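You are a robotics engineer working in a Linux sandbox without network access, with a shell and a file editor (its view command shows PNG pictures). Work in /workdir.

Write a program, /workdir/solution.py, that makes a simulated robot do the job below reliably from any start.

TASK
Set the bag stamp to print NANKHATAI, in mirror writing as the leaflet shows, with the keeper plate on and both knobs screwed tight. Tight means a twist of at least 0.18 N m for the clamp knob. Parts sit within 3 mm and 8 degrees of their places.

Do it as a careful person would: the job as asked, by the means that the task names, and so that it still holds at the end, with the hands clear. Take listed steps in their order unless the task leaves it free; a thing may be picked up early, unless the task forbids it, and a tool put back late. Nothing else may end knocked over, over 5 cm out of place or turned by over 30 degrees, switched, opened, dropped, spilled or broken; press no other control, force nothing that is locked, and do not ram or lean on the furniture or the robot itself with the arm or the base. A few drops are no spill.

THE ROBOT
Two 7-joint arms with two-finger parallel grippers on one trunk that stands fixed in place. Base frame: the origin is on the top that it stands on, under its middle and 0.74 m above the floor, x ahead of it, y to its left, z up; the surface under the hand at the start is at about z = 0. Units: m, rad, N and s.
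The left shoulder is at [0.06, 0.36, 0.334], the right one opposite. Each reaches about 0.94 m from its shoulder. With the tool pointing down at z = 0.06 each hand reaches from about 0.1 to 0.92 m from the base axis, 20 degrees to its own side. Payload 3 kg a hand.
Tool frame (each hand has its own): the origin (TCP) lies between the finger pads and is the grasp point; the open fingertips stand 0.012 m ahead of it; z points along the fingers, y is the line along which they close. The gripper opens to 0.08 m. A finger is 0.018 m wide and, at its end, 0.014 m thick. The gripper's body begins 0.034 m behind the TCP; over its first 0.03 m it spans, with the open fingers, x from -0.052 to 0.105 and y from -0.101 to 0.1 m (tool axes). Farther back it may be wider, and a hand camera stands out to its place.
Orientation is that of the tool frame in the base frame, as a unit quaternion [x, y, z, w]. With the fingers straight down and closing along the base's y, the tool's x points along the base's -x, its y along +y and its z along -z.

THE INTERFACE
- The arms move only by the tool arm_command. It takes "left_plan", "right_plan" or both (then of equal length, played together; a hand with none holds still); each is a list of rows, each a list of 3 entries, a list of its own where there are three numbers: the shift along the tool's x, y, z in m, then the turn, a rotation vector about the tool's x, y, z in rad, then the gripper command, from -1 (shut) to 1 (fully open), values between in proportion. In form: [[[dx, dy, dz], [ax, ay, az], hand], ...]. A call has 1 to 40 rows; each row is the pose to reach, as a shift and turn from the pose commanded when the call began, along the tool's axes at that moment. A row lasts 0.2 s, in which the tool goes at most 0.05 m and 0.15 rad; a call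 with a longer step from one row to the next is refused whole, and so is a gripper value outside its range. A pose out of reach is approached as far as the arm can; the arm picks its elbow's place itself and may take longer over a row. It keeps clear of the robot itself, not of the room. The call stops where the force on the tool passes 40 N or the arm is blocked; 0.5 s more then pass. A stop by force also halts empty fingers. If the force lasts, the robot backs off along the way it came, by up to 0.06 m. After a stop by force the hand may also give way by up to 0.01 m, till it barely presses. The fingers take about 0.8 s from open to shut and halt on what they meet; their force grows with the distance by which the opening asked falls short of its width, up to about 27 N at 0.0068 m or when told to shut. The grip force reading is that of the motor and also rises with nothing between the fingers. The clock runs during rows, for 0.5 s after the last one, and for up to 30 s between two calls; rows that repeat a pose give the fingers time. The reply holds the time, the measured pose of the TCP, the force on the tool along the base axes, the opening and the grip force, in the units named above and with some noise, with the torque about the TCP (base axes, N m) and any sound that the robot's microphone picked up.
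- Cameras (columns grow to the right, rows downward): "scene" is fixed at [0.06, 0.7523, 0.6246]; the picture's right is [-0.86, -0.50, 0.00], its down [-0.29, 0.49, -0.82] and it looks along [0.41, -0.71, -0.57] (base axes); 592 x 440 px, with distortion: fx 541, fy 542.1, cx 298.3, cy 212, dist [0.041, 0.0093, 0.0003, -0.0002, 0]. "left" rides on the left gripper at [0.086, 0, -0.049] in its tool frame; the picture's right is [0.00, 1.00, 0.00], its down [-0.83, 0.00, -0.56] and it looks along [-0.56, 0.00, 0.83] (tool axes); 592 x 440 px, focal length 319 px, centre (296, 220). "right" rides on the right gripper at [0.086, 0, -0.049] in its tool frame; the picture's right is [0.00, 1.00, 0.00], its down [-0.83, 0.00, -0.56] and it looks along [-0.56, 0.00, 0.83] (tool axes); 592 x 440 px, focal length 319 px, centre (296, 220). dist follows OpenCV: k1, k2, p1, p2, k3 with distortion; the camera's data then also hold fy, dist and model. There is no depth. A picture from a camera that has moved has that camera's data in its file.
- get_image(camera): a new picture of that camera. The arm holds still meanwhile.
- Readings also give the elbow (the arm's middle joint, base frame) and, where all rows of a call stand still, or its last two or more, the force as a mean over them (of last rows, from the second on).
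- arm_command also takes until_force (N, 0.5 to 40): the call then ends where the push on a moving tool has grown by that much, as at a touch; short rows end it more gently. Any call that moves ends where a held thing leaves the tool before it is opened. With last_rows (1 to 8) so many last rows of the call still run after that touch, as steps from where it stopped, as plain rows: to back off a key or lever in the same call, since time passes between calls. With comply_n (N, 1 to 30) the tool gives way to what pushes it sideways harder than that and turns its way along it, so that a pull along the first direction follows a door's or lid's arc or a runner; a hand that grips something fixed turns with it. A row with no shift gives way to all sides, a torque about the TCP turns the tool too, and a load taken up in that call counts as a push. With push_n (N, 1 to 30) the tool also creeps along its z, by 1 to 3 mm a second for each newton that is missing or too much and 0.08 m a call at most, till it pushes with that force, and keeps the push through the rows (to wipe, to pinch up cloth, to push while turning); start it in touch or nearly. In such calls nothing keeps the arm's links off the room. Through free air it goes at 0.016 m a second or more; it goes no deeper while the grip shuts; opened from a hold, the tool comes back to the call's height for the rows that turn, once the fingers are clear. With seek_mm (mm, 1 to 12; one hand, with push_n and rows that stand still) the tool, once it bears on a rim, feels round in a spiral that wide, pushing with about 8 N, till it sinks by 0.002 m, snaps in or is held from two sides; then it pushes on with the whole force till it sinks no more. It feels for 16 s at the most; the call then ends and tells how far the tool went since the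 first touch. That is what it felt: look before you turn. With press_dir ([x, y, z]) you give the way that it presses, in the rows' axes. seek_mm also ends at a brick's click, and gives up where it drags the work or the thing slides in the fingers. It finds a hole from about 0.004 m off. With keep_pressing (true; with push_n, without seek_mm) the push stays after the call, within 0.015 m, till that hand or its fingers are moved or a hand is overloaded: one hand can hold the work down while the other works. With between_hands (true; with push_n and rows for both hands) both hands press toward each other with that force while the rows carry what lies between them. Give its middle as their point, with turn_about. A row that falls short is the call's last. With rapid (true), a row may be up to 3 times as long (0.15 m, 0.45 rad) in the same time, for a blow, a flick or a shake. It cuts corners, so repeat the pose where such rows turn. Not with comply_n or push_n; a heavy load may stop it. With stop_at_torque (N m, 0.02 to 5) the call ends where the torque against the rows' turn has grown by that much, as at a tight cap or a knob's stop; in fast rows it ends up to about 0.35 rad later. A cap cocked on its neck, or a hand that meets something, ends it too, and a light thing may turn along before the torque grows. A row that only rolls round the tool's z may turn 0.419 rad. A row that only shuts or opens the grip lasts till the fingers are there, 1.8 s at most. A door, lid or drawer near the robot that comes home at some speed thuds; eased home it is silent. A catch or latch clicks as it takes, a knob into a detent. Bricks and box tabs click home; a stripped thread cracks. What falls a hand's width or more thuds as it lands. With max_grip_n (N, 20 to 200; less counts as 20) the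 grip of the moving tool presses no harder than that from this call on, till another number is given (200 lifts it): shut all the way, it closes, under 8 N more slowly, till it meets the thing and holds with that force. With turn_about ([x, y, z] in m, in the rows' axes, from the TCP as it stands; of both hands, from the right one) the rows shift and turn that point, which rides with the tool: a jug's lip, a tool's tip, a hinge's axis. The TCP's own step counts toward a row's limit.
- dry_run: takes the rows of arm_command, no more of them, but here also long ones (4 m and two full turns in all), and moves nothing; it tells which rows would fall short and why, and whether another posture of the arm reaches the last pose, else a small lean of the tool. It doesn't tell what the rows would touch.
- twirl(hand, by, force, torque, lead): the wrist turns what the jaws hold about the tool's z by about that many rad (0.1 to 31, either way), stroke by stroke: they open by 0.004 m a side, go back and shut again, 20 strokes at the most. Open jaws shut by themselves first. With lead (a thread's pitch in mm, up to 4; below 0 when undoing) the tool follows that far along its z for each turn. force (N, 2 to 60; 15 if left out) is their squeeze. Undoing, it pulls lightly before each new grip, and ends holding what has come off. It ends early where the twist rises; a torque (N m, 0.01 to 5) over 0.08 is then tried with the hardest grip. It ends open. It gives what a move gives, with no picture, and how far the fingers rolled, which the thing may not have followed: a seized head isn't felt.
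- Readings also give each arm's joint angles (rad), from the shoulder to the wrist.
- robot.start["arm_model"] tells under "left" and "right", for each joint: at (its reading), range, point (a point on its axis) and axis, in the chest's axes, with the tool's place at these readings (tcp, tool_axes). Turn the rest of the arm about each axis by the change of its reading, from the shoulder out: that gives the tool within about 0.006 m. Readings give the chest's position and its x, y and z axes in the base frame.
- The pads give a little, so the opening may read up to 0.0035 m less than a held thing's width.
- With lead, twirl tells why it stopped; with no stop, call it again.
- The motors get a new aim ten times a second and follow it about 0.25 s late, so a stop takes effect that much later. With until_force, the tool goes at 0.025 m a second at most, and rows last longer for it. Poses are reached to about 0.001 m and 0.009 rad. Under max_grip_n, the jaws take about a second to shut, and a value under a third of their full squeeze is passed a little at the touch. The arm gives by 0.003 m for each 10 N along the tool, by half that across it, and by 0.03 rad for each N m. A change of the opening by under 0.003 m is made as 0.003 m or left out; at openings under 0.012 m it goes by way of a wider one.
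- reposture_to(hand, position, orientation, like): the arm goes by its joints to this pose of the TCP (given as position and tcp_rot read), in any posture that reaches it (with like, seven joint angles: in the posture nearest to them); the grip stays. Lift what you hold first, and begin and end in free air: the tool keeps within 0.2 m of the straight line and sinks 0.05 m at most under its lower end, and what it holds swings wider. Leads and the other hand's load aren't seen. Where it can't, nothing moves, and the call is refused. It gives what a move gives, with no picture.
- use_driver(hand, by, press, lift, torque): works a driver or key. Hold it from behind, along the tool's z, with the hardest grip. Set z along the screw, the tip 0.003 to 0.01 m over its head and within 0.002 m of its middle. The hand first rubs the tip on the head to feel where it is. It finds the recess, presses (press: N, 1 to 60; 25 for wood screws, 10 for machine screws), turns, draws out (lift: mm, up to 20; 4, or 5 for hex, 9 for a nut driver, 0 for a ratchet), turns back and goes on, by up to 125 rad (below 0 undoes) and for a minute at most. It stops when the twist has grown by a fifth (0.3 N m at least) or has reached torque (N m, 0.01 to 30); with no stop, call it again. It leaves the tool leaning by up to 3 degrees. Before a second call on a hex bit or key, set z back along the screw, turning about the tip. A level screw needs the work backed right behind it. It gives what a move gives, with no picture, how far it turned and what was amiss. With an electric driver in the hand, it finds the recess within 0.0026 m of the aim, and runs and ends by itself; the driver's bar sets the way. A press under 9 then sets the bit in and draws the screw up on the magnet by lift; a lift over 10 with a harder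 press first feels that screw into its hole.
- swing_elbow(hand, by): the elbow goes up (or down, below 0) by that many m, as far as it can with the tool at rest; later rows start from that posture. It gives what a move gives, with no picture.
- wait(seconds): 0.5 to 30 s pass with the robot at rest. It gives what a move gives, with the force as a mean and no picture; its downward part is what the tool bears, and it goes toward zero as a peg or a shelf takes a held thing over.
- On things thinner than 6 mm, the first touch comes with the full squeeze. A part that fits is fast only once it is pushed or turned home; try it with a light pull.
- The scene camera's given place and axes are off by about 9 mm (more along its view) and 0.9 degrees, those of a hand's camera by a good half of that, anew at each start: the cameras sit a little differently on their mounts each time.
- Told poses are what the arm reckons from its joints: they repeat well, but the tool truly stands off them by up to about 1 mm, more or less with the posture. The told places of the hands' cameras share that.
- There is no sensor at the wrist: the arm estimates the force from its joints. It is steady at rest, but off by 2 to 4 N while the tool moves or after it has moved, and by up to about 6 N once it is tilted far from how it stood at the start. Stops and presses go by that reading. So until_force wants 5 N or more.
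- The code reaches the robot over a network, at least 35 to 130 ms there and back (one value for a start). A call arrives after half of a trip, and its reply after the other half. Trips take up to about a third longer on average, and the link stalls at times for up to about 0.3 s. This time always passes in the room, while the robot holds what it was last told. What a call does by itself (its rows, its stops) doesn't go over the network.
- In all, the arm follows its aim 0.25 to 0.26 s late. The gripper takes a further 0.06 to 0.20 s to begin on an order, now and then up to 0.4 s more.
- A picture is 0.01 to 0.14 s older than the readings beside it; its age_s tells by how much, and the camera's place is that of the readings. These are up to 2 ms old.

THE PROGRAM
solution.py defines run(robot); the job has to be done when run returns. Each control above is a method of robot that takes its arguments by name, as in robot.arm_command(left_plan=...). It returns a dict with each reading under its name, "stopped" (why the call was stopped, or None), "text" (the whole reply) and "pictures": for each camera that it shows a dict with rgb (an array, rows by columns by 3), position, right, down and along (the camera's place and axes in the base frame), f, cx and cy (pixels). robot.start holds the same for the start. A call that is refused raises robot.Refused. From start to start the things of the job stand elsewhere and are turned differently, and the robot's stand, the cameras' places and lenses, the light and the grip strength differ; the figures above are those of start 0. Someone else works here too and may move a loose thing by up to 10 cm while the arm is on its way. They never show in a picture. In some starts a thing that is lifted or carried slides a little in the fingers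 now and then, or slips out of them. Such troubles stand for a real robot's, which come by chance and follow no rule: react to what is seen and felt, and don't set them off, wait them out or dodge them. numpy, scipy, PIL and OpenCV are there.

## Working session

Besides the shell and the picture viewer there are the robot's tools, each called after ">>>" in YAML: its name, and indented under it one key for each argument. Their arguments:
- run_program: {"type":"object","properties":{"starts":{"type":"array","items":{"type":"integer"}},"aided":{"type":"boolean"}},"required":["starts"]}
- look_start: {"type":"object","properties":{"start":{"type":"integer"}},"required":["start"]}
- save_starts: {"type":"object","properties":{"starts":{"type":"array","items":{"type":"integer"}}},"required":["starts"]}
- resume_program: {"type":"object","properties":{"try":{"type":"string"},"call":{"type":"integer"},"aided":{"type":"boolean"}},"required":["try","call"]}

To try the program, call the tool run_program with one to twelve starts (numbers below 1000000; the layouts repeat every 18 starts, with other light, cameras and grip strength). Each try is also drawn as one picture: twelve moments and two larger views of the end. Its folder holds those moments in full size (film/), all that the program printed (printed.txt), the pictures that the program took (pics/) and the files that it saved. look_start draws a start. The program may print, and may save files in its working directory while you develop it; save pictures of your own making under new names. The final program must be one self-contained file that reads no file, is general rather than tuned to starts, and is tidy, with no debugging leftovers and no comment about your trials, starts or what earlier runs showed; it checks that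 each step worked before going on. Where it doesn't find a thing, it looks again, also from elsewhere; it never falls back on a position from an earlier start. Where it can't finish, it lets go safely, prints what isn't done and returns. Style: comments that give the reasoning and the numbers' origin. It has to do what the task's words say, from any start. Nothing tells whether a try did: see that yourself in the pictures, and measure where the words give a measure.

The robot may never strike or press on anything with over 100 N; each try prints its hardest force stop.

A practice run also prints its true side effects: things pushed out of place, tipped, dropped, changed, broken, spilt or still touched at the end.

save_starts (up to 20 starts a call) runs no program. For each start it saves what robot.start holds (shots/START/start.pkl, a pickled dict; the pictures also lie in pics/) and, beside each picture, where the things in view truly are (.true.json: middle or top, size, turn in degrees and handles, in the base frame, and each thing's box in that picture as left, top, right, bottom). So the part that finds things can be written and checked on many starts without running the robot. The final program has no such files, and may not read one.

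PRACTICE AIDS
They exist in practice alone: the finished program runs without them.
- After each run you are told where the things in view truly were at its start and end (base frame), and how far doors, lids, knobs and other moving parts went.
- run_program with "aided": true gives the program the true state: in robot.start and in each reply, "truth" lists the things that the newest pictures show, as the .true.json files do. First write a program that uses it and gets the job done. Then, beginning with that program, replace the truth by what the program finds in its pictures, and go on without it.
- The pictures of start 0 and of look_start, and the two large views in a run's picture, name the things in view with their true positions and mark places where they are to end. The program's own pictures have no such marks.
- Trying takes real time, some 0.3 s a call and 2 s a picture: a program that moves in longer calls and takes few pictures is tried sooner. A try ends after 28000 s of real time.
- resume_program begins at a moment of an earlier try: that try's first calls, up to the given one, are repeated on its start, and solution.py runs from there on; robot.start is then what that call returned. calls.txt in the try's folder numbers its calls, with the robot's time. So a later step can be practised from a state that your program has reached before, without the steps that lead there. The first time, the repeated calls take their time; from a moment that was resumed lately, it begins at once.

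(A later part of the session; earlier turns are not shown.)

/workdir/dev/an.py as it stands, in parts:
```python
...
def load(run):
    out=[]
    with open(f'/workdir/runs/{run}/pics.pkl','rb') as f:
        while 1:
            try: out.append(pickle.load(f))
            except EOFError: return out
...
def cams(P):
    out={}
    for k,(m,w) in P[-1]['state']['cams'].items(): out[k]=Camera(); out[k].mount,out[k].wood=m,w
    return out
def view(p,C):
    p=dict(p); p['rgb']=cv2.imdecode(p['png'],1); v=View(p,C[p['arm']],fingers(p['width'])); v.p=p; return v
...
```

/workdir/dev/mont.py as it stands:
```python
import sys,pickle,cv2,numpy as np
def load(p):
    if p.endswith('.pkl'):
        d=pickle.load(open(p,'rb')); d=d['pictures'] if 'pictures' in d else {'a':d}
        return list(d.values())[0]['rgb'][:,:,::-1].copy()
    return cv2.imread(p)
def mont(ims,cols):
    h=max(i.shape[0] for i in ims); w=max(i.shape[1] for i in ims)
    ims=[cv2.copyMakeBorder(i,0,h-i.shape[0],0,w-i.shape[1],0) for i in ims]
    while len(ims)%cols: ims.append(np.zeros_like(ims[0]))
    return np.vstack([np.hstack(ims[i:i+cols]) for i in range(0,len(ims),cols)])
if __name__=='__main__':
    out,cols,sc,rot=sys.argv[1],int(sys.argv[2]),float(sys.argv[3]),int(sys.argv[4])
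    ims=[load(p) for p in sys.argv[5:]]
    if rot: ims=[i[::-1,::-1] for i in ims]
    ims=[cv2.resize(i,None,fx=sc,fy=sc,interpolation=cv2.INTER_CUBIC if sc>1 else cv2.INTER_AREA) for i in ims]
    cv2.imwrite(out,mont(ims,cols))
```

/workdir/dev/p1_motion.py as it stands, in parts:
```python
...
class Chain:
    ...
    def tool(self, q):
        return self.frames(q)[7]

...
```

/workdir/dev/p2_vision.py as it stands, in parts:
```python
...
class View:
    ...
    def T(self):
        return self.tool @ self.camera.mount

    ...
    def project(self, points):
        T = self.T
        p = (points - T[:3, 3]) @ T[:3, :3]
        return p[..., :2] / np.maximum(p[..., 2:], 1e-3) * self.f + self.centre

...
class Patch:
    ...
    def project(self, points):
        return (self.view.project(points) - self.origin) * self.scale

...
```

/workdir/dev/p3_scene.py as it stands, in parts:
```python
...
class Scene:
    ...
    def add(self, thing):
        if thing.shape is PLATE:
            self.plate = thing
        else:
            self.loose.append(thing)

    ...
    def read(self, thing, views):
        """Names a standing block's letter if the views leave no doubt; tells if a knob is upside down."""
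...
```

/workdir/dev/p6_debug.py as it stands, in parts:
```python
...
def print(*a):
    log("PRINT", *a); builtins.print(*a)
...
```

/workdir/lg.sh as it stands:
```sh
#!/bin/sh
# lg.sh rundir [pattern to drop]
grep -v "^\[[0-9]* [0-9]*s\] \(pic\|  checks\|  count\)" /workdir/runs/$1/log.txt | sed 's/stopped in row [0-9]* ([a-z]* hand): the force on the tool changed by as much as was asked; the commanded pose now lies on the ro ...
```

>>> run_program:
  starts: [73,77,79,81,82,83,85,86,88]
  aided: true

```text
start 73: the program ran to its end; ended at 1299 s after 797 calls; force stops 0; side effects: none; picture: runs/029_start73/film.png
truly, at the start (base frame, m): stamp holder middle [0.345, 0.049, 0.017], turned -13.0 degrees; letter n block middle [0.403, 0.441, 0.007], turned 142.0 degrees; letter a block middle [0.352, 0.248, 0.024], turned -52.0 degrees; letter n block middle [0.338, 0.349, 0.024], turned -180.0 degrees; letter k block middle [0.303, 0.243, 0.024], turned 100.0 degrees; letter h block middle [0.443, 0.368, 0.024], turned -101.0 degrees; letter a block middle [0.252, 0.336, 0.024], turned -141.0 degrees; letter t block middle [0.352, 0.207, 0.024], turned 104.0 degrees; letter a block middle [0.349, 0.295, 0.024], turned 61.0 degrees; letter i block middle [0.33, 0.396, 0.024], turned -149.0 degrees; keeper plate middle [0.364, -0.229, 0.022], turned -3.0 degrees; clamp knob middle [0.379, -0.17, 0.014], turned 44.0 degrees; clamp knob middle [0.235, -0.298, 0.014], turned -113.0 degrees; stamp leaflet middle [0.625, 0.012, 0.133], turned -91.0 degrees; letter l block middle [0.405, 0.335, 0.024], turned -90.0 degrees; letter board middle [0.335, 0.31, 0.004], turned -90.0 degrees
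truly, at the end (base frame, m): stamp holder middle [0.342, 0.049, 0.017], turned -13.0 degrees; letter n block middle [0.377, 0.041, 0.024], turned -13.0 degrees; letter a block middle [0.395, 0.036, 0.024], turned -13.0 degrees; letter n block middle [0.412, 0.032, 0.024], turned 167.0 degrees; letter k block middle [0.36, 0.045, 0.024], turned -14.0 degrees; letter h block middle [0.343, 0.049, 0.024], turned 165.0 degrees; letter a block middle [0.29, 0.061, 0.024], turned -14.0 degrees; letter t block middle [0.307, 0.057, 0.024], turned -13.0 degrees; letter a block middle [0.325, 0.053, 0.024], turned -13.0 degrees; letter i block middle [0.273, 0.066, 0.024], turned 167.0 degrees; keeper plate middle [0.342, 0.049, 0.02], turned -13.0 degrees; clamp knob middle [0.454, 0.022, 0.034], turned 30.0 degrees; clamp knob middle [0.231, -0.117, 0.013], turned -71.0 degrees; red towel middle [0.47, -0.484, 0.021], its own corners [[0.528, -0.578, 0.004], [0.454, -0.51, 0.001], [0.38, -0.479, 0.005], [0.516, -0.42, 0.007]], 20% lying open; letter l block middle [0.405, 0.335, 0.024], turned -90.0 degrees
test drop
the plate was lost on the way
test drop
the plate was lost on the way
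the knob isn't where it was
the knob isn't where it was
the knob isn't where it was
nothing can be taken for knob 2
nothing can be taken for knob 2
nothing can be taken for knob 2
nothing can be taken for knob 2
nothing can be taken for knob 2
nothing can be taken for knob 2
nothing can be taken for knob 2
nothing can be taken for knob 2
nothing can be taken for knob 2
giving up on knob 2
Not done: knob 2 is not on

start 77: the program ran to its end; ended at 1249 s after 822 calls; force stops 1, the hardest at 40 N; side effects: none; picture: runs/029_start77/film.png
truly, at the start (base frame, m): stamp holder middle [0.309, 0.037, 0.017], turned 41.0 degrees; letter n block middle [0.298, 0.318, 0.024], turned 70.0 degrees; letter a block middle [0.321, 0.214, 0.024], turned 128.0 degrees; letter n block middle [0.381, 0.408, 0.024], turned 97.0 degrees; letter k block middle [0.417, 0.352, 0.007], turned 96.0 degrees; letter h block middle [0.332, 0.407, 0.024], turned 55.0 degrees; letter a block middle [0.186, 0.226, 0.024], turned -125.0 degrees; letter t block middle [0.237, 0.385, 0.024], turned -18.0 degrees; letter a block middle [0.38, 0.247, 0.024], turned -63.0 degrees; letter i block middle [0.382, 0.198, 0.024], turned -95.0 degrees; keeper plate middle [0.3, -0.201, 0.022], turned -3.0 degrees; clamp knob middle [0.339, -0.153, 0.014], turned -79.0 degrees; clamp knob middle [0.284, -0.347, 0.006], turned -114.0 degrees; stamp leaflet middle [0.568, 0.029, 0.133], turned -90.0 degrees; letter l block middle [0.351, 0.327, 0.024], turned -89.0 degrees; letter board middle [0.281, 0.301, 0.004], turned -89.0 degrees
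truly, at the end (base frame, m): stamp holder middle [0.304, 0.03, 0.017], turned 41.0 degrees; letter n block middle [0.277, 0.007, 0.024], turned -139.0 degrees; letter a block middle [0.317, 0.042, 0.024], turned -140.0 degrees; letter n block middle [0.25, -0.017, 0.024], turned -139.0 degrees; letter k block middle [0.291, 0.019, 0.024], turned -139.0 degrees; letter h block middle [0.304, 0.03, 0.024], turned -139.0 degrees; letter a block middle [0.345, 0.066, 0.024], turned -139.0 degrees; letter t block middle [0.331, 0.054, 0.024], turned -139.0 degrees; letter a block middle [0.263, -0.005, 0.024], turned -139.0 degrees; letter i block middle [0.358, 0.077, 0.024], turned 41.0 degrees; keeper plate middle [0.304, 0.03, 0.02], turned -139.0 degrees; clamp knob middle [0.391, 0.106, 0.034], turned 73.0 degrees; clamp knob middle [0.217, -0.045, 0.034], turned 75.0 degrees; red towel middle [0.42, -0.484, 0.021], its own corners [[0.478, -0.578, 0.004], [0.404, -0.511, 0.001], [0.33, -0.479, 0.005], [0.465, -0.42, 0.007]], 20% lying open; letter l block middle [0.351, 0.328, 0.024], turned -89.0 degrees
test drop
the plate was lost on the way
test drop
the plate was lost on the way
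the plate lay where it couldn't be taken
the knob isn't where it was
knob 2 is upside down
The stamp is set to print NANKHATAI.

start 79: the program ran to its end; ended at 1206 s after 812 calls; force stops 0; side effects: none; picture: runs/029_start79/film.png
truly, at the start (base frame, m): stamp holder middle [0.367, -0.084, 0.017], turned 59.0 degrees; letter n block middle [0.251, 0.093, 0.024], turned -39.0 degrees; letter a block middle [0.323, 0.133, 0.024], turned 112.0 degrees; letter n block middle [0.474, 0.149, 0.007], turned 161.0 degrees; letter k block middle [0.349, 0.328, 0.016], turned -85.0 degrees; letter h block middle [0.352, 0.221, 0.024], turned 90.0 degrees; letter a block middle [0.341, 0.185, 0.024], turned 131.0 degrees; letter t block middle [0.42, 0.103, 0.024], turned 173.0 degrees; letter a block middle [0.22, 0.259, 0.016], turned -152.0 degrees; letter i block middle [0.453, 0.25, 0.024], turned -177.0 degrees; keeper plate middle [0.345, -0.313, 0.022], turned 6.0 degrees; clamp knob middle [0.392, -0.409, 0.014], turned -24.0 degrees; clamp knob middle [0.379, -0.257, 0.014], turned 113.0 degrees; letter l block middle [0.412, 0.215, 0.024], turned -93.0 degrees; stamp leaflet middle [0.613, 0.052, 0.133], turned -85.0 degrees; keeper board middle [0.347, -0.333, 0.01], turned -84.0 degrees
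truly, at the end (base frame, m): stamp holder middle [0.367, -0.084, 0.017], turned 58.0 degrees; letter n block middle [0.329, -0.146, 0.024], turned -122.0 degrees; letter a block middle [0.339, -0.131, 0.024], turned -122.0 degrees; letter n block middle [0.348, -0.115, 0.023], turned -122.0 degrees; letter k block middle [0.357, -0.1, 0.024], turned -122.0 degrees; letter h block middle [0.367, -0.085, 0.024], turned 58.0 degrees; letter a block middle [0.376, -0.069, 0.023], turned -122.0 degrees; letter t block middle [0.386, -0.054, 0.023], turned -122.0 degrees; letter a block middle [0.395, -0.038, 0.024], turned -121.0 degrees; letter i block middle [0.404, -0.023, 0.024], turned 58.0 degrees; keeper plate middle [0.358, -0.087, 0.041], turned -151.0 degrees; clamp knob middle [0.392, -0.409, 0.014], turned -24.0 degrees; clamp knob middle [0.379, -0.257, 0.014], turned 113.0 degrees; red towel middle [0.47, -0.584, 0.021], its own corners [[0.528, -0.678, 0.004], [0.454, -0.61, 0.001], [0.38, -0.579, 0.005], [0.516, -0.52, 0.007]], 20% lying open
there is no room to take the block that way
test drop
the plate was lost on the way
test drop
the plate was lost on the way
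the plate is not to be seen
the plate is not to be seen
the plate is not to be seen
the plate is not to be seen
the plate is not to be seen
the plate is not to be seen
the plate is not to be seen
the plate is not to be seen
the plate is not to be seen
the plate is not to be seen
giving up on the keeper plate
Not done: the keeper plate is not on; knob 1 is not on; knob 2 is not on

start 81: the program ran to its end; ended at 1427 s after 840 calls; force stops 0; side effects: none; picture: runs/029_start81/film.png
truly, at the start (base frame, m): stamp holder middle [0.299, 0.061, 0.017], turned -173.0 degrees; letter n block middle [0.43, 0.379, 0.011], turned -88.0 degrees; letter a block middle [0.198, 0.173, 0.007], turned -165.0 degrees; letter n block middle [0.305, 0.333, 0.024], turned -35.0 degrees; letter k block middle [0.178, 0.268, 0.024], turned 2.0 degrees; letter h block middle [0.363, 0.448, 0.007], turned 143.0 degrees; letter a block middle [0.264, 0.225, 0.024], turned -79.0 degrees; letter t block middle [0.305, 0.273, 0.024], turned -143.0 degrees; letter a block middle [0.373, 0.273, 0.024], turned -73.0 degrees; letter i block middle [0.352, 0.201, 0.024], turned 94.0 degrees; keeper plate middle [0.305, -0.215, 0.022], turned 0.0 degrees; clamp knob middle [0.296, -0.154, 0.014], turned -28.0 degrees; clamp knob middle [0.248, -0.326, 0.011], turned 80.0 degrees; stamp leaflet middle [0.551, 0.114, 0.133], turned -90.0 degrees; letter l block middle [0.355, 0.335, 0.024], turned -90.0 degrees; letter board middle [0.285, 0.31, 0.004], turned -90.0 degrees
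truly, at the end (base frame, m): stamp holder middle [0.298, 0.062, 0.017], turned -173.0 degrees; letter n block middle [0.263, 0.058, 0.024], turned 7.0 degrees; letter n block middle [0.227, 0.054, 0.024], turned -173.0 degrees; letter k block middle [0.28, 0.06, 0.024], turned -172.0 degrees; letter h block middle [0.298, 0.062, 0.024], turned -173.0 degrees; letter a block middle [0.316, 0.065, 0.024], turned -173.0 degrees; letter t block middle [0.334, 0.067, 0.024], turned -173.0 degrees; letter a block middle [0.245, 0.055, 0.024], turned -173.0 degrees; letter i block middle [0.352, 0.201, 0.024], turned 94.0 degrees; keeper plate middle [0.305, -0.215, 0.022], turned 0.0 degrees; clamp knob middle [0.296, -0.154, 0.014], turned -28.0 degrees; clamp knob middle [0.248, -0.326, 0.011], turned 80.0 degrees; red towel middle [0.42, -0.484, 0.021], its own corners [[0.478, -0.578, 0.004], [0.404, -0.511, 0.001], [0.33, -0.479, 0.005], [0.466, -0.42, 0.007]], 20% lying open; letter l block middle [0.355, 0.335, 0.024], turned -90.0 degrees
the left arm was stopped on its way: stopped (left hand): the held thing left the tool; the commanded pose is now the measured one
the block was lost on the way
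nothing can be taken for letter 8 (A)
nothing can be taken for letter 8 (A)
nothing can be taken for letter 8 (A)
nothing can be taken for letter 8 (A)
giving up on letter 8 (A)
Not done: letter 8 (A) is not on; letter 9 (I) is not on; the keeper plate is not on; knob 1 is not on; knob 2 is not on

start 82: the program ran to its end; ended at 1090 s after 746 calls; force stops 0; side effects: none; picture: runs/029_start82/film.png
truly, at the start (base frame, m): stamp holder middle [0.335, -0.054, 0.017], turned 166.0 degrees; letter n block middle [0.347, 0.165, 0.024], turned 10.0 degrees; letter a block middle [0.304, 0.064, 0.007], turned 102.0 degrees; letter n block middle [0.459, 0.082, 0.007], turned 90.0 degrees; letter k block middle [0.326, 0.285, 0.024], turned -169.0 degrees; letter h block middle [0.203, 0.142, 0.011], turned -95.0 degrees; letter a block middle [0.43, 0.274, 0.024], turned -113.0 degrees; letter t block middle [0.399, 0.122, 0.024], turned -57.0 degrees; letter a block middle [0.228, 0.305, 0.024], turned -62.0 degrees; letter i block middle [0.215, 0.253, 0.016], turned 16.0 degrees; keeper plate middle [0.368, -0.289, 0.022], turned 0.0 degrees; clamp knob middle [0.235, -0.382, 0.014], turned -13.0 degrees; clamp knob middle [0.37, -0.348, 0.014], turned 174.0 degrees; stamp leaflet middle [0.625, -0.075, 0.133], turned -90.0 degrees; letter l block middle [0.408, 0.238, 0.024], turned -88.0 degrees; letter board middle [0.339, 0.211, 0.004], turned -88.0 degrees
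truly, at the end (base frame, m): stamp holder middle [0.337, -0.056, 0.017], turned 167.0 degrees; letter n block middle [0.407, -0.072, 0.024], turned -13.0 degrees; letter a block middle [0.319, -0.052, 0.024], turned -13.0 degrees; letter n block middle [0.372, -0.064, 0.024], turned 167.0 degrees; letter k block middle [0.355, -0.06, 0.024], turned -13.0 degrees; letter h block middle [0.337, -0.056, 0.024], turned -13.0 degrees; letter a block middle [0.39, -0.068, 0.024], turned -13.0 degrees; letter t block middle [0.302, -0.048, 0.024], turned -13.0 degrees; letter a block middle [0.285, -0.044, 0.024], turned -13.0 degrees; letter i block middle [0.267, -0.04, 0.024], turned 167.0 degrees; keeper plate middle [0.337, -0.056, 0.02], turned 167.0 degrees; clamp knob middle [0.225, -0.03, 0.034], turned -58.0 degrees; clamp knob middle [0.449, -0.081, 0.034], turned -139.0 degrees; red towel middle [0.47, -0.584, 0.021], its own corners [[0.528, -0.678, 0.004], [0.454, -0.611, 0.001], [0.38, -0.579, 0.005], [0.515, -0.52, 0.007]], 20% lying open
the left arm finds no way to [0.19 0.14 0.07]
the left arm finds no way to [0.19 0.14 0.07]
test drop
the plate was lost on the way
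test drop
the plate was lost on the way
the knob isn't where it was
The stamp is set to print NANKHATAI.

start 83: the program ran to its end; ended at 2084 s after 1139 calls; force stops 0; side effects: none; picture: runs/029_start83/film.png
truly, at the start (base frame, m): stamp holder middle [0.319, 0.099, 0.017], turned -52.0 degrees; letter n block middle [0.201, 0.354, 0.007], turned -179.0 degrees; letter a block middle [0.443, 0.455, 0.024], turned 77.0 degrees; letter n block middle [0.361, 0.327, 0.024], turned 30.0 degrees; letter k block middle [0.366, 0.284, 0.024], turned -162.0 degrees; letter h block middle [0.245, 0.509, 0.011], turned 5.0 degrees; letter a block middle [0.371, 0.395, 0.024], turned -166.0 degrees; letter t block middle [0.443, 0.397, 0.024], turned 100.0 degrees; letter a block middle [0.326, 0.281, 0.024], turned -89.0 degrees; letter i block middle [0.397, 0.495, 0.007], turned -101.0 degrees; keeper plate middle [0.355, -0.165, 0.022], turned 0.0 degrees; clamp knob middle [0.346, -0.293, 0.006], turned -5.0 degrees; clamp knob middle [0.336, -0.113, 0.014], turned -101.0 degrees; stamp leaflet middle [0.621, 0.048, 0.133], turned -89.0 degrees; letter l block middle [0.405, 0.385, 0.024], turned -90.0 degrees; letter board middle [0.335, 0.36, 0.004], turned -90.0 degrees
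truly, at the end (base frame, m): stamp holder middle [0.289, 0.064, 0.017], turned -53.0 degrees; letter n block middle [0.311, 0.036, 0.024], turned -52.0 degrees; letter a block middle [0.322, 0.021, 0.024], turned -53.0 degrees; letter n block middle [0.333, 0.007, 0.024], turned -53.0 degrees; letter k block middle [0.3, 0.05, 0.024], turned -53.0 degrees; letter h block middle [0.289, 0.065, 0.024], turned 127.0 degrees; letter a block middle [0.279, 0.079, 0.024], turned -53.0 degrees; letter t block middle [0.268, 0.093, 0.024], turned -53.0 degrees; letter a block middle [0.257, 0.108, 0.024], turned -53.0 degrees; letter i block middle [0.246, 0.122, 0.024], turned -53.0 degrees; keeper plate middle [0.275, 0.021, 0.013], turned -53.0 degrees; clamp knob middle [0.346, -0.293, 0.006], turned -5.0 degrees; clamp knob middle [0.336, -0.113, 0.014], turned -101.0 degrees; letter l block middle [0.405, 0.385, 0.024], turned -90.0 degrees; red towel middle [0.47, -0.434, 0.021], its own corners [[0.528, -0.528, 0.004], [0.454, -0.461, 0.001], [0.38, -0.429, 0.005], [0.515, -0.37, 0.007]], 20% lying open; letter e block middle [0.265, 0.335, 0.024], turned -90.0 degrees
the block A isn't where it was
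the fingers didn't shut on the block as they should
the block isn't where it was
the left arm stopped: it fell short
the left arm was stopped on its way: stopped (left hand): the held thing left the tool; the commanded pose is now the measured one
the block was lost on the way
the right hand is stuck: stopped in row 5 (right hand): the held thing left the tool; the commanded pose is now the measured one
the plate was lost on the way
test drop
the plate was lost on the way
test drop
the plate was lost on the way
the plate lay where it couldn't be taken
nothing can be taken for the keeper plate
nothing can be taken for the keeper plate
there is no room to take the plate that way
the holder is not to be seen
the holder is not to be seen
the holder is not to be seen
the holder is not to be seen
the holder is not to be seen
giving up on the keeper plate
Not done: the keeper plate is not on; knob 1 is not on; knob 2 is not on

start 85: the program ran to its end; ended at 1126 s after 773 calls; force stops 0; side effects: none; picture: runs/029_start85/film.png
truly, at the start (base frame, m): stamp holder middle [0.334, -0.02, 0.017], turned -101.0 degrees; letter n block middle [0.357, 0.243, 0.024], turned 124.0 degrees; letter a block middle [0.397, 0.177, 0.024], turned 109.0 degrees; letter n block middle [0.473, 0.28, 0.007], turned 10.0 degrees; letter k block middle [0.341, 0.193, 0.024], turned -69.0 degrees; letter h block middle [0.273, 0.315, 0.024], turned 160.0 degrees; letter a block middle [0.206, 0.325, 0.007], turned 160.0 degrees; letter t block middle [0.479, 0.221, 0.011], turned -84.0 degrees; letter i block middle [0.265, 0.371, 0.024], turned 47.0 degrees; keeper plate middle [0.356, -0.268, 0.022], turned -4.0 degrees; clamp knob middle [0.36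, -0.336, 0.014], turned -34.0 degrees; stamp leaflet middle [0.625, -0.077, 0.133], turned -91.0 degrees; letter l block middle [0.404, 0.289, 0.024], turned -95.0 degrees; letter board middle [0.332, 0.271, 0.004], turned -95.0 degrees; letter e block middle [0.26, 0.252, 0.024], turned -95.0 degrees
truly, at the end (base frame, m): stamp holder middle [0.333, -0.02, 0.017], turned -102.0 degrees; letter a block middle [0.322, -0.073, 0.024], turned -102.0 degrees; letter n block middle [0.325, -0.055, 0.024], turned 78.0 degrees; letter k block middle [0.329, -0.038, 0.024], turned -101.0 degrees; letter h block middle [0.332, -0.02, 0.024], turned -102.0 degrees; letter a block middle [0.343, 0.033, 0.024], turned -102.0 degrees; letter t block middle [0.339, 0.015, 0.024], turned -102.0 degrees; letter a block middle [0.336, -0.002, 0.024], turned -102.0 degrees; letter i block middle [0.347, 0.05, 0.024], turned 78.0 degrees; keeper plate middle [0.333, -0.02, 0.02], turned 78.0 degrees; clamp knob middle [0.356, 0.093, 0.034], turned 127.0 degrees; clamp knob middle [0.309, -0.133, 0.034], turned 17.0 degrees; red towel middle [0.47, -0.534, 0.021], its own corners [[0.528, -0.628, 0.004], [0.454, -0.561, 0.001], [0.38, -0.529, 0.005], [0.515, -0.47, 0.007]], 20% lying open
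there is no room to take the block that way
the left arm refuses reposture_to: it found no way there; nothing moved
the left arm was stopped on its way: stopped (left hand): the held thing left the tool; the commanded pose is now the measured one
the block was lost on the way
test drop
the plate was lost on the way
test drop
the plate was lost on the way
The stamp is set to print NANKHATAI.

start 86: the program ran to its end; ended at 1236 s after 809 calls; force stops 3, the hardest at 40 N; side effects: none; picture: runs/029_start86/film.png
truly, at the start (base frame, m): stamp holder middle [0.285, -0.133, 0.017], turned 17.0 degrees; letter n block middle [0.365, 0.079, 0.007], turned 168.0 degrees; letter a block middle [0.427, 0.152, 0.024], turned -4.0 degrees; letter n block middle [0.211, 0.327, 0.011], turned -95.0 degrees; letter k block middle [0.232, 0.156, 0.024], turned 34.0 degrees; letter h block middle [0.369, 0.174, 0.024], turned -85.0 degrees; letter a block middle [0.284, 0.089, 0.007], turned 121.0 degrees; letter t block middle [0.445, 0.325, 0.016], turned 78.0 degrees; letter a block middle [0.217, 0.298, 0.007], turned -43.0 degrees; letter i block middle [0.317, 0.17, 0.024], turned -97.0 degrees; keeper plate middle [0.346, -0.302, 0.022], turned -3.0 degrees; clamp knob middle [0.246, -0.449, 0.006], turned -59.0 degrees; clamp knob middle [0.349, -0.406, 0.014], turned 95.0 degrees; stamp leaflet middle [0.622, -0.185, 0.133], turned -90.0 degrees; letter l block middle [0.41, 0.23, 0.024], turned -102.0 degrees; letter board middle [0.337, 0.22, 0.004], turned -102.0 degrees
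truly, at the end (base frame, m): stamp holder middle [0.285, -0.135, 0.017], turned 18.0 degrees; letter n block middle [0.216, -0.157, 0.024], turned 18.0 degrees; letter a block middle [0.336, -0.118, 0.024], turned -162.0 degrees; letter n block middle [0.251, -0.146, 0.024], turned -162.0 degrees; letter k block middle [0.268, -0.14, 0.024], turned -162.0 degrees; letter h block middle [0.285, -0.135, 0.024], turned -163.0 degrees; letter a block middle [0.234, -0.151, 0.024], turned -162.0 degrees; letter t block middle [0.319, -0.124, 0.024], turned -162.0 degrees; letter a block middle [0.302, -0.129, 0.024], turned -162.0 degrees; letter i block middle [0.353, -0.113, 0.024], turned -162.0 degrees; keeper plate middle [0.285, -0.135, 0.02], turned -162.0 degrees; clamp knob middle [0.395, -0.099, 0.034], turned -101.0 degrees; clamp knob middle [0.176, -0.17, 0.034], turned 144.0 degrees; red towel middle [0.47, -0.584, 0.021], its own corners [[0.528, -0.678, 0.004], [0.454, -0.611, 0.001], [0.38, -0.579, 0.005], [0.515, -0.52, 0.007]], 20% lying open
there is no room to take the block that way
test drop
the plate was lost on the way
the plate lay where it couldn't be taken
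the plate lay where it couldn't be taken
test drop
the plate was lost on the way
the fingers didn't shut on the plate as they should
the plate lay where it couldn't be taken
the knob isn't where it was
The stamp is set to print NANKHATAI.

start 88: the program ran to its end; ended at 1133 s after 737 calls; force stops 0; side effects: none; picture: runs/029_start88/film.png
truly, at the start (base frame, m): stamp holder middle [0.315, -0.015, 0.017], turned -178.0 degrees; letter n block middle [0.316, 0.121, 0.024], turned 81.0 degrees; letter a block middle [0.356, 0.287, 0.024], turned 117.0 degrees; letter n block middle [0.415, 0.315, 0.024], turned -132.0 degrees; letter k block middle [0.45, 0.073, 0.007], turned 122.0 degrees; letter h block middle [0.367, 0.177, 0.024], turned -13.0 degrees; letter a block middle [0.194, 0.31, 0.007], turned 13.0 degrees; letter t block middle [0.402, 0.145, 0.024], turned 142.0 degrees; letter a block middle [0.319, 0.194, 0.024], turned -130.0 degrees; letter i block middle [0.267, 0.074, 0.007], turned 161.0 degrees; keeper plate middle [0.355, -0.315, 0.022], turned 0.0 degrees; clamp knob middle [0.347, -0.259, 0.014], turned -95.0 degrees; clamp knob middle [0.247, -0.452, 0.006], turned 147.0 degrees; stamp leaflet middle [0.612, -0.071, 0.133], turned -91.0 degrees; letter l block middle [0.405, 0.235, 0.024], turned -90.0 degrees; letter board middle [0.335, 0.21, 0.004], turned -90.0 degrees
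truly, at the end (base frame, m): stamp holder middle [0.316, -0.015, 0.017], turned -178.0 degrees; letter n block middle [0.28, -0.016, 0.024], turned 2.0 degrees; letter a block middle [0.334, -0.014, 0.024], turned -178.0 degrees; letter n block middle [0.245, -0.018, 0.024], turned -178.0 degrees; letter k block middle [0.298, -0.016, 0.024], turned -178.0 degrees; letter h block middle [0.316, -0.015, 0.024], turned 2.0 degrees; letter a block middle [0.37, -0.013, 0.024], turned -178.0 degrees; letter t block middle [0.352, -0.013, 0.024], turned -178.0 degrees; letter a block middle [0.262, -0.017, 0.024], turned -179.0 degrees; letter i block middle [0.388, -0.012, 0.024], turned -178.0 degrees; keeper plate middle [0.317, -0.015, 0.02], turned -178.0 degrees; clamp knob middle [0.201, -0.019, 0.034], turned -1.0 degrees; clamp knob middle [0.431, -0.01, 0.034], turned 0.0 degrees; red towel middle [0.47, -0.584, 0.021], its own corners [[0.528, -0.678, 0.004], [0.454, -0.611, 0.001], [0.38, -0.579, 0.005], [0.515, -0.52, 0.007]], 20% lying open
there is no room to take the block that way
the fingers didn't shut on the block as they should
the right arm refuses reposture_to: it found no way there; nothing moved
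test drop
the plate was lost on the way
test drop
the plate was lost on the way
the knob isn't where it was
The stamp is set to print NANKHATAI.
```

```bash
cd /workdir; ./lg.sh 029_start81 | awk '/letter 7/{f=1} f' | head -120
```

```text
[453 716s] letter 7 (T) is on
[453 716s] PRINT nothing can be taken for letter 8 (A)
[459 726s] find holder 1.0 [-1.17  0.06  0.07] 0.04821148692294458
[465 737s]   new  block I@[352. 202.  21.] t0 < i t0 e[ 0.   0.8 -0.5]> 
[471 748s]   new  block L@[355. 336.  21.] t0 < l t0 e[ 0.   0.9 -0.5]> 
[474 754s] route 2 False 2
[478 763s]   new  block E@[216. 286.  21.] t0 < e t0 e[ 0.7  0.9 -0.5]> 
[478 763s] route 0 True 2
[487 782s]   new  knob@[ 296. -153.   14.] t0 <kn t0 e[0.1 0.7 0. ]> 
[494 798s]   new  knob@[ 247. -325.   11.] t38L <kn t38 e[-0.6  0.7 -0.1]> 
[500 812s] clock 01:59:53 cpu 75 rss 258
[566 926s] PRINT nothing can be taken for letter 8 (A)
[572 936s] find holder 0.98 [-0.17  0.01  0.04] 0.022498672682458656
[578 948s]   new  block I@[352. 202.  21.] t0 < i t0 e[ 0.1  0.9 -0.5]> 
[585 962s]   new  block L@[355. 336.  21.] t0 < l t0 e[-0.1  0.9 -0.5]> 
[596 984s]   new  block E@[215. 285.  21.] t0 < e t0 e[ 0.1  0.5 -0.5]> 
[600 993s] clock 02:02:49 cpu 86 rss 258
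[602 994s]   new  knob@[ 296. -153.   14.] t0 <kn t0 e[0.2 0.8 0. ]> 
[608 1006s]   new  knob@[ 248. -325.   11.] t39L <kn t38 e[-0.3  0.7  0.1]> 
[636 1054s]   new  knob@[361.  72.  18.] t35L? <ho t0 e[62.4 10.   1.4]> 
[642 1064s]   gone ['knob@[361.  72.  18.] t35L? ']
[687 1149s] PRINT nothing can be taken for letter 8 (A)
[693 1158s] find holder 1.0 [ 0.03 -0.06  0.04] -0.0015418463345188613
[699 1170s]   new  block I@[352. 202.  21.] t0 < i t0 e[-0.1  0.9 -0.5]> 
[700 1177s] clock 02:05:44 cpu 101 rss 258
[705 1184s]   new  block L@[355. 336.  21.] t0 < l t0 e[-0.2  0.7 -0.5]> 
[713 1200s]   new  block E@[215. 286.  21.] t0 < e t0 e[ 0.3  0.8 -0.5]> 
[719 1212s]   new  knob@[ 296. -153.   14.] t0 <kn t0 e[0.2 0.8 0. ]> 
[726 1225s]   new  knob@[ 248. -325.   11.] t39L <kn t38 e[-0.3  0.8  0.1]> 
[799 1354s] PRINT nothing can be taken for letter 8 (A)
[800 1356s] clock 02:08:44 cpu 112 rss 258
[805 1363s] find holder 1.0 [-0.15 -0.01  0.05] -0.011212649719978072
[811 1375s]   new  block I@[352. 202.  21.] t0 < i t0 e[-0.1  1.  -0.5]> 
[817 1389s]   new  block L@[355. 336.  21.] t0 < l t0 e[-0.2  0.9 -0.5]> 
[827 1410s]   new  block E@[215. 286.  21.] t0 < e t0 e[ 0.2  0.6 -0.5]> 
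[833 1421s]   new  knob@[ 296. -153.   14.] t0 <kn t0 e[0.1 0.7 0. ]> 
[833 1421s] PRINT giving up on letter 8 (A)
[834 1427s] PRINT Not done: letter 8 (A) is not on; letter 9 (I) is not on; the keeper plate is not on; knob 1 is not on; knob 2 is not on
```

View /workdir/runs/029_start81/film.png

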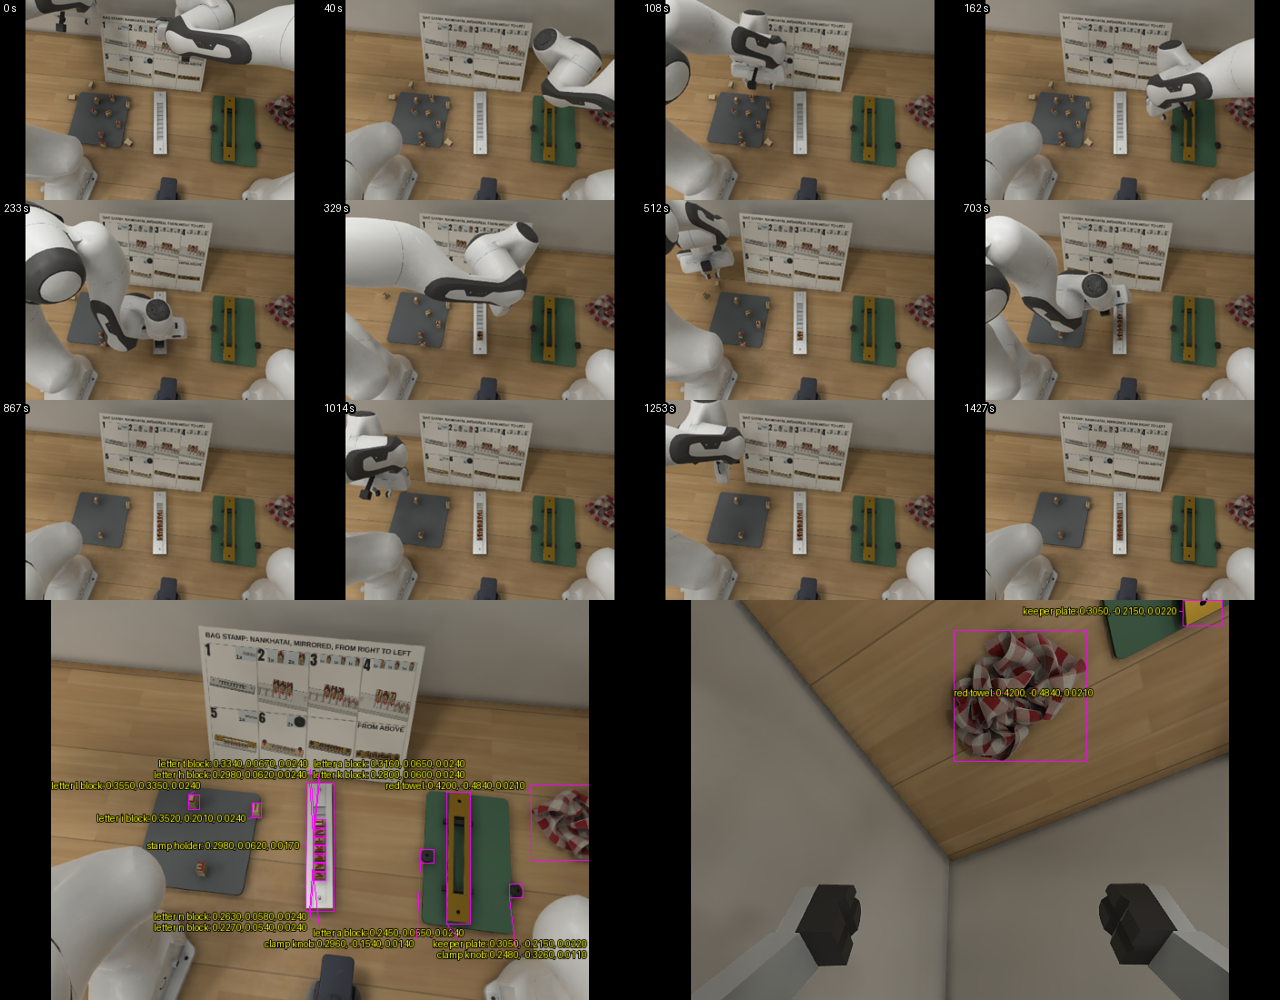

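```bash
cd /workdir && ./lg.sh 029_start81 | grep -n -B14 -A30 "lost on the way" | head -90; ls runs/029_start81 runs/029_start81/film; cat dev/an.py
```

```text
44-[155 265s] holder 0.9 204 [ 0.2  -0.22 -0.08] -0.0312693335786392
45-[155 265s] letter 2 (A) is on
46-[155 265s] take block [0.36 0.45 0.01] left c4.7 w19/29 tilt -30 roll -0 at [-10.   0.  26.] low 2.1
47-[164 277s] lower None above 0.1 [ 0.2 -1.9 -2.4]
48-[168 281s] held block 0.94 15 [-0.24  0.02 -0.42] [-0.05  0.    0.03]
49-[168 281s] put down block [0.37 0.48 0.03] tilt 57.99894626659671
50-[173 289s] held block 1.0 16 [-0.01  0.11 -0.08] [-0.01  0.   -0.  ]
51-[175 294s] lower TOUCH above 2.6 [ 3.6 -2.2 -0.1]
52-[179 298s] take block [0.2  0.18 0.01] left c5.4 w19/29 tilt -30 roll 0 at [-10.   0.  26.] low 2.1
53-[188 312s] lower None above -0.2 [-0.2 -2.  -0.2]
54-[192 316s] held block 1.0 15 [-0.39  0.11 -0.66] [-0.02  0.    0.01]
55-[192 316s] put down block [ 0.22 -0.02  0.03] tilt 57.999707719407226
56-[194 324s] STOPPED reposture_to stopped (left hand): the held thing left the tool; the commanded pose is now the measured one
57-[195 326s] PRINT the left arm was stopped on its way: stopped (left hand): the held thing left the tool; the commanded pose is now the measured one
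58:[196 327s] PRINT the block was lost on the way
59-[200 335s] clock 01:51:33 cpu 46 rss 258
60-[202 336s] find holder 1.0 [-0.22 -0.33  0.09] 0.142302558641565
61-[278 474s] take block [0.43 0.38 0.01] left c9.6 w14/24 tilt 1 roll 0 at [ 0.  6. 10.] low 5.7
62-[287 488s] lower None above 0.3 [1.3 0.4 0.2]
63-[291 492s] held block 0.88 46 [0.18 0.23 7.85] [-0.   -5.81  0.12]
64-[291 492s] put down block [0.42 0.44 0.03] tilt 6.818634244926812
65-[296 497s] held block 0.92 48 [ 0.03 -0.02  0.04] [ 0.1  -0.01 -0.  ]
66-[298 502s] lower None above 2.1 [-0.5 -2.3  2.6]
67-[300 505s] clock 01:54:20 cpu 55 rss 258
68-[302 506s] take block [0.42 0.44 0.01] left c5.1 w14/24 tilt -32 roll 0 at [ 0.  8. 24.] low 1.9
69-[311 517s] lower None above -0.1 [ 1.7 -1.3 -1.5]
70-[315 521s] held block 0.86 19 [-0.35 -0.   -0.57] [-0.06  0.01  0.02]
71-[315 521s] put down block [0.44 0.46 0.03] tilt 58.99456657593787
72-[321 531s] held block 0.95 20 [-5.33  0.01  5.92] [-0.03  4.78  0.01]
73-[323 532s] held block 0.9 19 [ 0.02  0.   -0.01] [-0.   -0.01 -0.  ]
74-[323 532s] put down block [0.44 0.48 0.03] tilt 61.22910995137189
75-[327 535s] held block 0.86 18 [0.02 0.   0.01] [ 0.01 -0.   -0.01]
76-[329 540s] lower None above 0.1 [-0.9 -5.1 -1.3]
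77-[333 544s] take block N [0.44 0.47 0.01] left c2.0 w19/29 tilt 3 roll -0 at [-4.  0. 26.] low 13.5
78-[342 556s] lower None above -0.2 [-0.3 -0.6 -1.7]
79-[349 564s] held block N 0.92 47 [0.12 0.13 0.77] [ 0.04  0.01 -0.03]
80-[349 564s] holder 0.92 196 [ 0.12  0.2  -0.01] -0.0755584328366366
81-[352 570s] lower TOUCH above 1.6 [ 0.6 -2.   0.3]
82-[356 574s] holder 0.85 220 [ 0.39 -0.28 -0.13] -0.05438844941720488
83-[356 574s] letter 3 (N) is on
84-[356 574s] take block K [0.18 0.27 0.02] left c5.1 w19/29 tilt -18 roll 0 at [-4.  0. 28.] low 21.8
85-[364 588s] lower None above -0.0 [ 1.3 -0.1 -1.7]
86-[366 590s] REFUSED reposture_to it found no way there; nothing moved
87-[375 602s] held block K 0.9 64 [-0.11  0.03 -0.16] [-0.03 -0.01  0.1 ]
88-[375 602s] holder 0.77 179 [ 0.54 -0.35  0.13] 0.15328862290742534
runs/029_start81:
calls.txt
film
film.png
log.txt
pics
pics.pkl
printed.txt
solution.py

runs/029_start81/film:
00_0s.png
01_40s.png
02_108s.png
03_162s.png
04_233s.png
05_329s.png
06_512s.png
07_703s.png
08_867s.png
09_1014s.png
10_1253s.png
11_1427s.png
# analysis helpers: load a run's picture stream, rebuild scenes, draw overlays
import sys,time,pickle,glob; sys.path.insert(0,'/workdir/dev')
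from mont import mont
for f in ('p1_motion','p2_vision','p3_scene','p4_plan','p5_task'): exec(compile(open(f'/workdir/dev/{f}.py').read(),f,'exec'))
np.set_printoptions(precision=2,suppress=True,linewidth=190)
def log(*a): print(*a)
SH={**BLOCKS,'blank':BLANK,'knob':KNOB,'plate':PLATE}; PL={p.name:p for p in places()}
def load(run):
    out=[]
    with open(f'/workdir/runs/{run}/pics.pkl','rb') as f:
        while 1:
            try: out.append(pickle.load(f))
            except EOFError: return out
def unpack(t): return t and Thing(SH[t[0]],*t[1:])
def scene(p):
    st=p['state']; sc=Scene()
    for k,v in st['large'].items(): setattr(sc,k,v)
    sc.cloth=Boxes(*st['boxes']['cloth'])
    sc.plate=unpack(st['plate']); sc.loose=[unpack(t) for t in st['loose']]; sc.fitted={PL[k]:unpack(t) for k,t in st['fitted'].items()}
    return sc
def cams(P):
    out={}
    for k,(m,w) in P[-1]['state']['cams'].items(): out[k]=Camera(); out[k].mount,out[k].wood=m,w
    return out
def view(p,C):
    p=dict(p); p['rgb']=cv2.imdecode(p['png'],1); v=View(p,C[p['arm']],fingers(p['width'])); v.p=p; return v
def draw(v,items,sc=1,crop=None,size=220):
    im=v.p['rgb'].copy(); o=np.zeros(2)
    if crop is not None:
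        o=np.clip(np.rint(v.project(np.array(crop))-size/2),0,np.maximum(v.size-size,0)).astype(int); im=im[o[1]:o[1]+size,o[0]:o[0]+size]
    im=cv2.resize(im,None,fx=sc,fy=sc,interpolation=cv2.INTER_CUBIC if sc>=1 else cv2.INTER_AREA)
    for shape,T,*col in items:
        e=shape.edges; pts=carry(T,e.points); own=((v.eye-pts)/norm(v.eye-pts)[:,None])@T[:3,:3]
        ok=(np.sum(own*e.normal,1)>.12)&(np.sum(own*e.averted,1)<.08)&(v.depth(pts)>.02)
        for q in v.project(pts[ok]): cv2.circle(im,tuple(np.rint((q-o+.5)*sc-.5).astype(int).tolist()),int(sc>1.5),col[0] if col else (0,255,255),-1)
    return im
def overlay(p,C,sc=1,after=None,**k):
    v=view(p,C); s=scene(after or p); st=p['state']
    items=[(t.shape,t.T,(0,255,255) if t.sure else (255,0,255)) for t in s.loose+[s.plate] if t]
    if s.holder is not None: items+=[(POCKETS,s.holder,(0,255,0))]+[(t.shape,s.holder@t.T,(0,128,255)) for t in s.fitted.values()]
    if st['carried']: items.append((SH[st['carried'][0]],v.tool@(after or p)['state']['held'],(255,255,0)))
    return draw(v,items,sc,**k)
def show(ims,cols,name='a'): cv2.imwrite(f'/workdir/v/{name}.png',mont([np.ascontiguousarray(i[:,:,::-1]) if i.ndim==3 else cv2.cvtColor(i,cv2.COLOR_GRAY2BGR) for i in ims],cols))
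class FR: pass
def arms(p,s,sc):
    r=FR(); r.start=pickle.load(open(f'/workdir/shots/{s}/start.pkl','rb')); L,R=Arm(r,'left',sc),Arm(r,'right',sc); L.other,R.other=R,L
    for a,q in zip((L,R),p['state']['q']): a.q=q; a.T=a.aim=a.chain.tool(q)
    return L,R
if __name__=='__main__' and sys.argv[0].endswith('an.py'):
    P=load(sys.argv[1]); C=cams(P); idx=eval('list('+sys.argv[2]+')'); sc=float(sys.argv[4]) if len(sys.argv)>4 else 1; ims=[]
    for i in idx:
        im=draw(view(P[i],C),[],sc) if 'raw' in sys.argv else overlay(P[i],C,sc,P[min(i+1,len(P)-1)] if 'after' in sys.argv else None)
        cv2.putText(im,f"{i} {P[i]['label']}",(5,18),0,0.6,(0,255,0),2); ims.append(im)
    show(ims,int(sys.argv[3]))
```

```bash
cd /workdir && export OMP_NUM_THREADS=1; grep -n "pic " runs/029_start81/log.txt | sed -n 38,72p | tr '\n' ';' | sed 's/[0-9]*:\[//g'; python3 - <<'EOF'
import sys; sys.argv=['x']; exec(open('/workdir/dev/an.py').read())
P=load('029_start81')
seen=set()
for i,p in enumerate(P):
    for t in p['truth'] or []:
        if t['name'].startswith('letter a') and i>40:
            k=tuple(t['centre'])
            k2=tuple(np.round(k,2))
            if k2 not in seen: seen.add(k2); print(i,p['label'],k,t.get('tilt'),t.get('box'))
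EOF
```

```text
173 289s] pic 37 put_down left;179 298s] pic 38 release left;185 307s] pic 39 take left;192 316s] pic 40 put_down left;199 330s] pic 41 look left;202 336s] pic 42 look left;205 343s] pic 43 look left;208 349s] pic 44 look left;211 356s] pic 45 look left;214 362s] pic 46 look left;217 367s] pic 47 look left;220 372s] pic 48 look left;224 378s] pic 49 look left;227 384s] pic 50 look left;230 389s] pic 51 look left;233 395s] pic 52 look left;236 400s] pic 53 look left;239 405s] pic 54 look left;242 408s] pic 55 look left;245 413s] pic 56 look left;249 420s] pic 57 look right;252 426s] pic 58 look right;255 431s] pic 59 look right;258 435s] pic 60 look right;261 439s] pic 61 look right;264 445s] pic 62 look right;267 451s] pic 63 look right;270 456s] pic 64 look right;273 462s] pic 65 look right;276 468s] pic 66 look right;284 483s] pic 67 take left;291 492s] pic 68 put_down left;296 497s] pic 69 put_down left;302 506s] pic 70 release left;308 512s] pic 71 take left;41 look (-0.002, -0.161, 0.007) 90 None
41 look (0.264, 0.225, 0.024) 0 None
41 look (0.245, 0.055, 0.024) 0 None
87 insert (0.315, 0.065, 0.079) 0 None
88 release (0.316, 0.065, 0.024) 0 None
```

View /workdir/runs/029_start81/film/11_1427s.png

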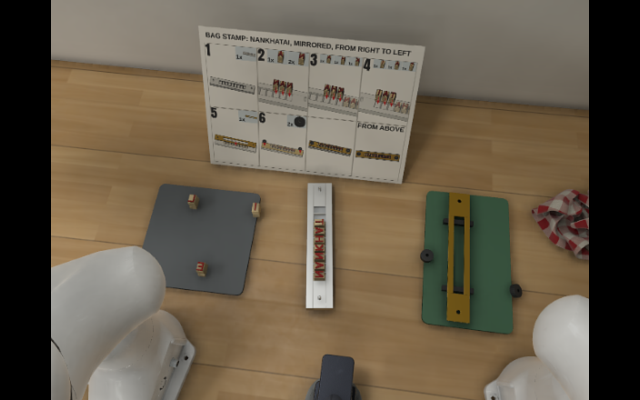

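```bash
cd /workdir && export OMP_NUM_THREADS=1; sed -n 190,200p runs/029_start81/calls.txt | cut -c1-400; python3 - <<'EOF'
import sys; sys.argv=['x']; exec(open('/workdir/dev/an.py').read())
P=load('029_start81'); C=cams(P)
for i in (39,40,41,42,43,44): 
    v=view(P[i],C); print(i,v.tool[:3,3],v.eye,v.T[:3,2], v.project(np.array([-0.002,-0.161,0.007])))
EOF
python3 dev/an.py 029_start81 '[40,41,43,44]' 2 1 raw
```

```text
190 315.1 s arm_command
191 316.2 s wait
192 316.4 s get_image
193 322.2 s reposture_to
194 324.3 s reposture_to
195 325.9 s wait
196 327.1 s wait
197 329.2 s reposture_to
198 330.3 s wait
199 330.4 s get_image
200 335.0 s reposture_to
39 [0.19 0.17 0.07] [0.15 0.08 0.06] [ 0.44  0.79 -0.42] [  6256.02 -55392.02]
40 [0.19 0.17 0.08] [0.15 0.08 0.07] [ 0.44  0.8  -0.42] [  6942.91 -56637.23]
41 [0.3  0.05 0.25] [0.27 0.1  0.32] [ 0.08 -0.13 -0.99] [-65.99 255.16]
42 [0.36 0.03 0.24] [ 0.43 -0.01  0.29] [-0.42  0.24 -0.88] [580.   322.33]
43 [ 0.23 -0.03  0.2 ] [0.19 0.01 0.27] [ 0.08 -0.13 -0.99] [-13.03 231.8 ]
44 [ 0.25 -0.08  0.18] [ 0.3  -0.15  0.22] [-0.3   0.52 -0.8 ] [628.74 203.55]
```

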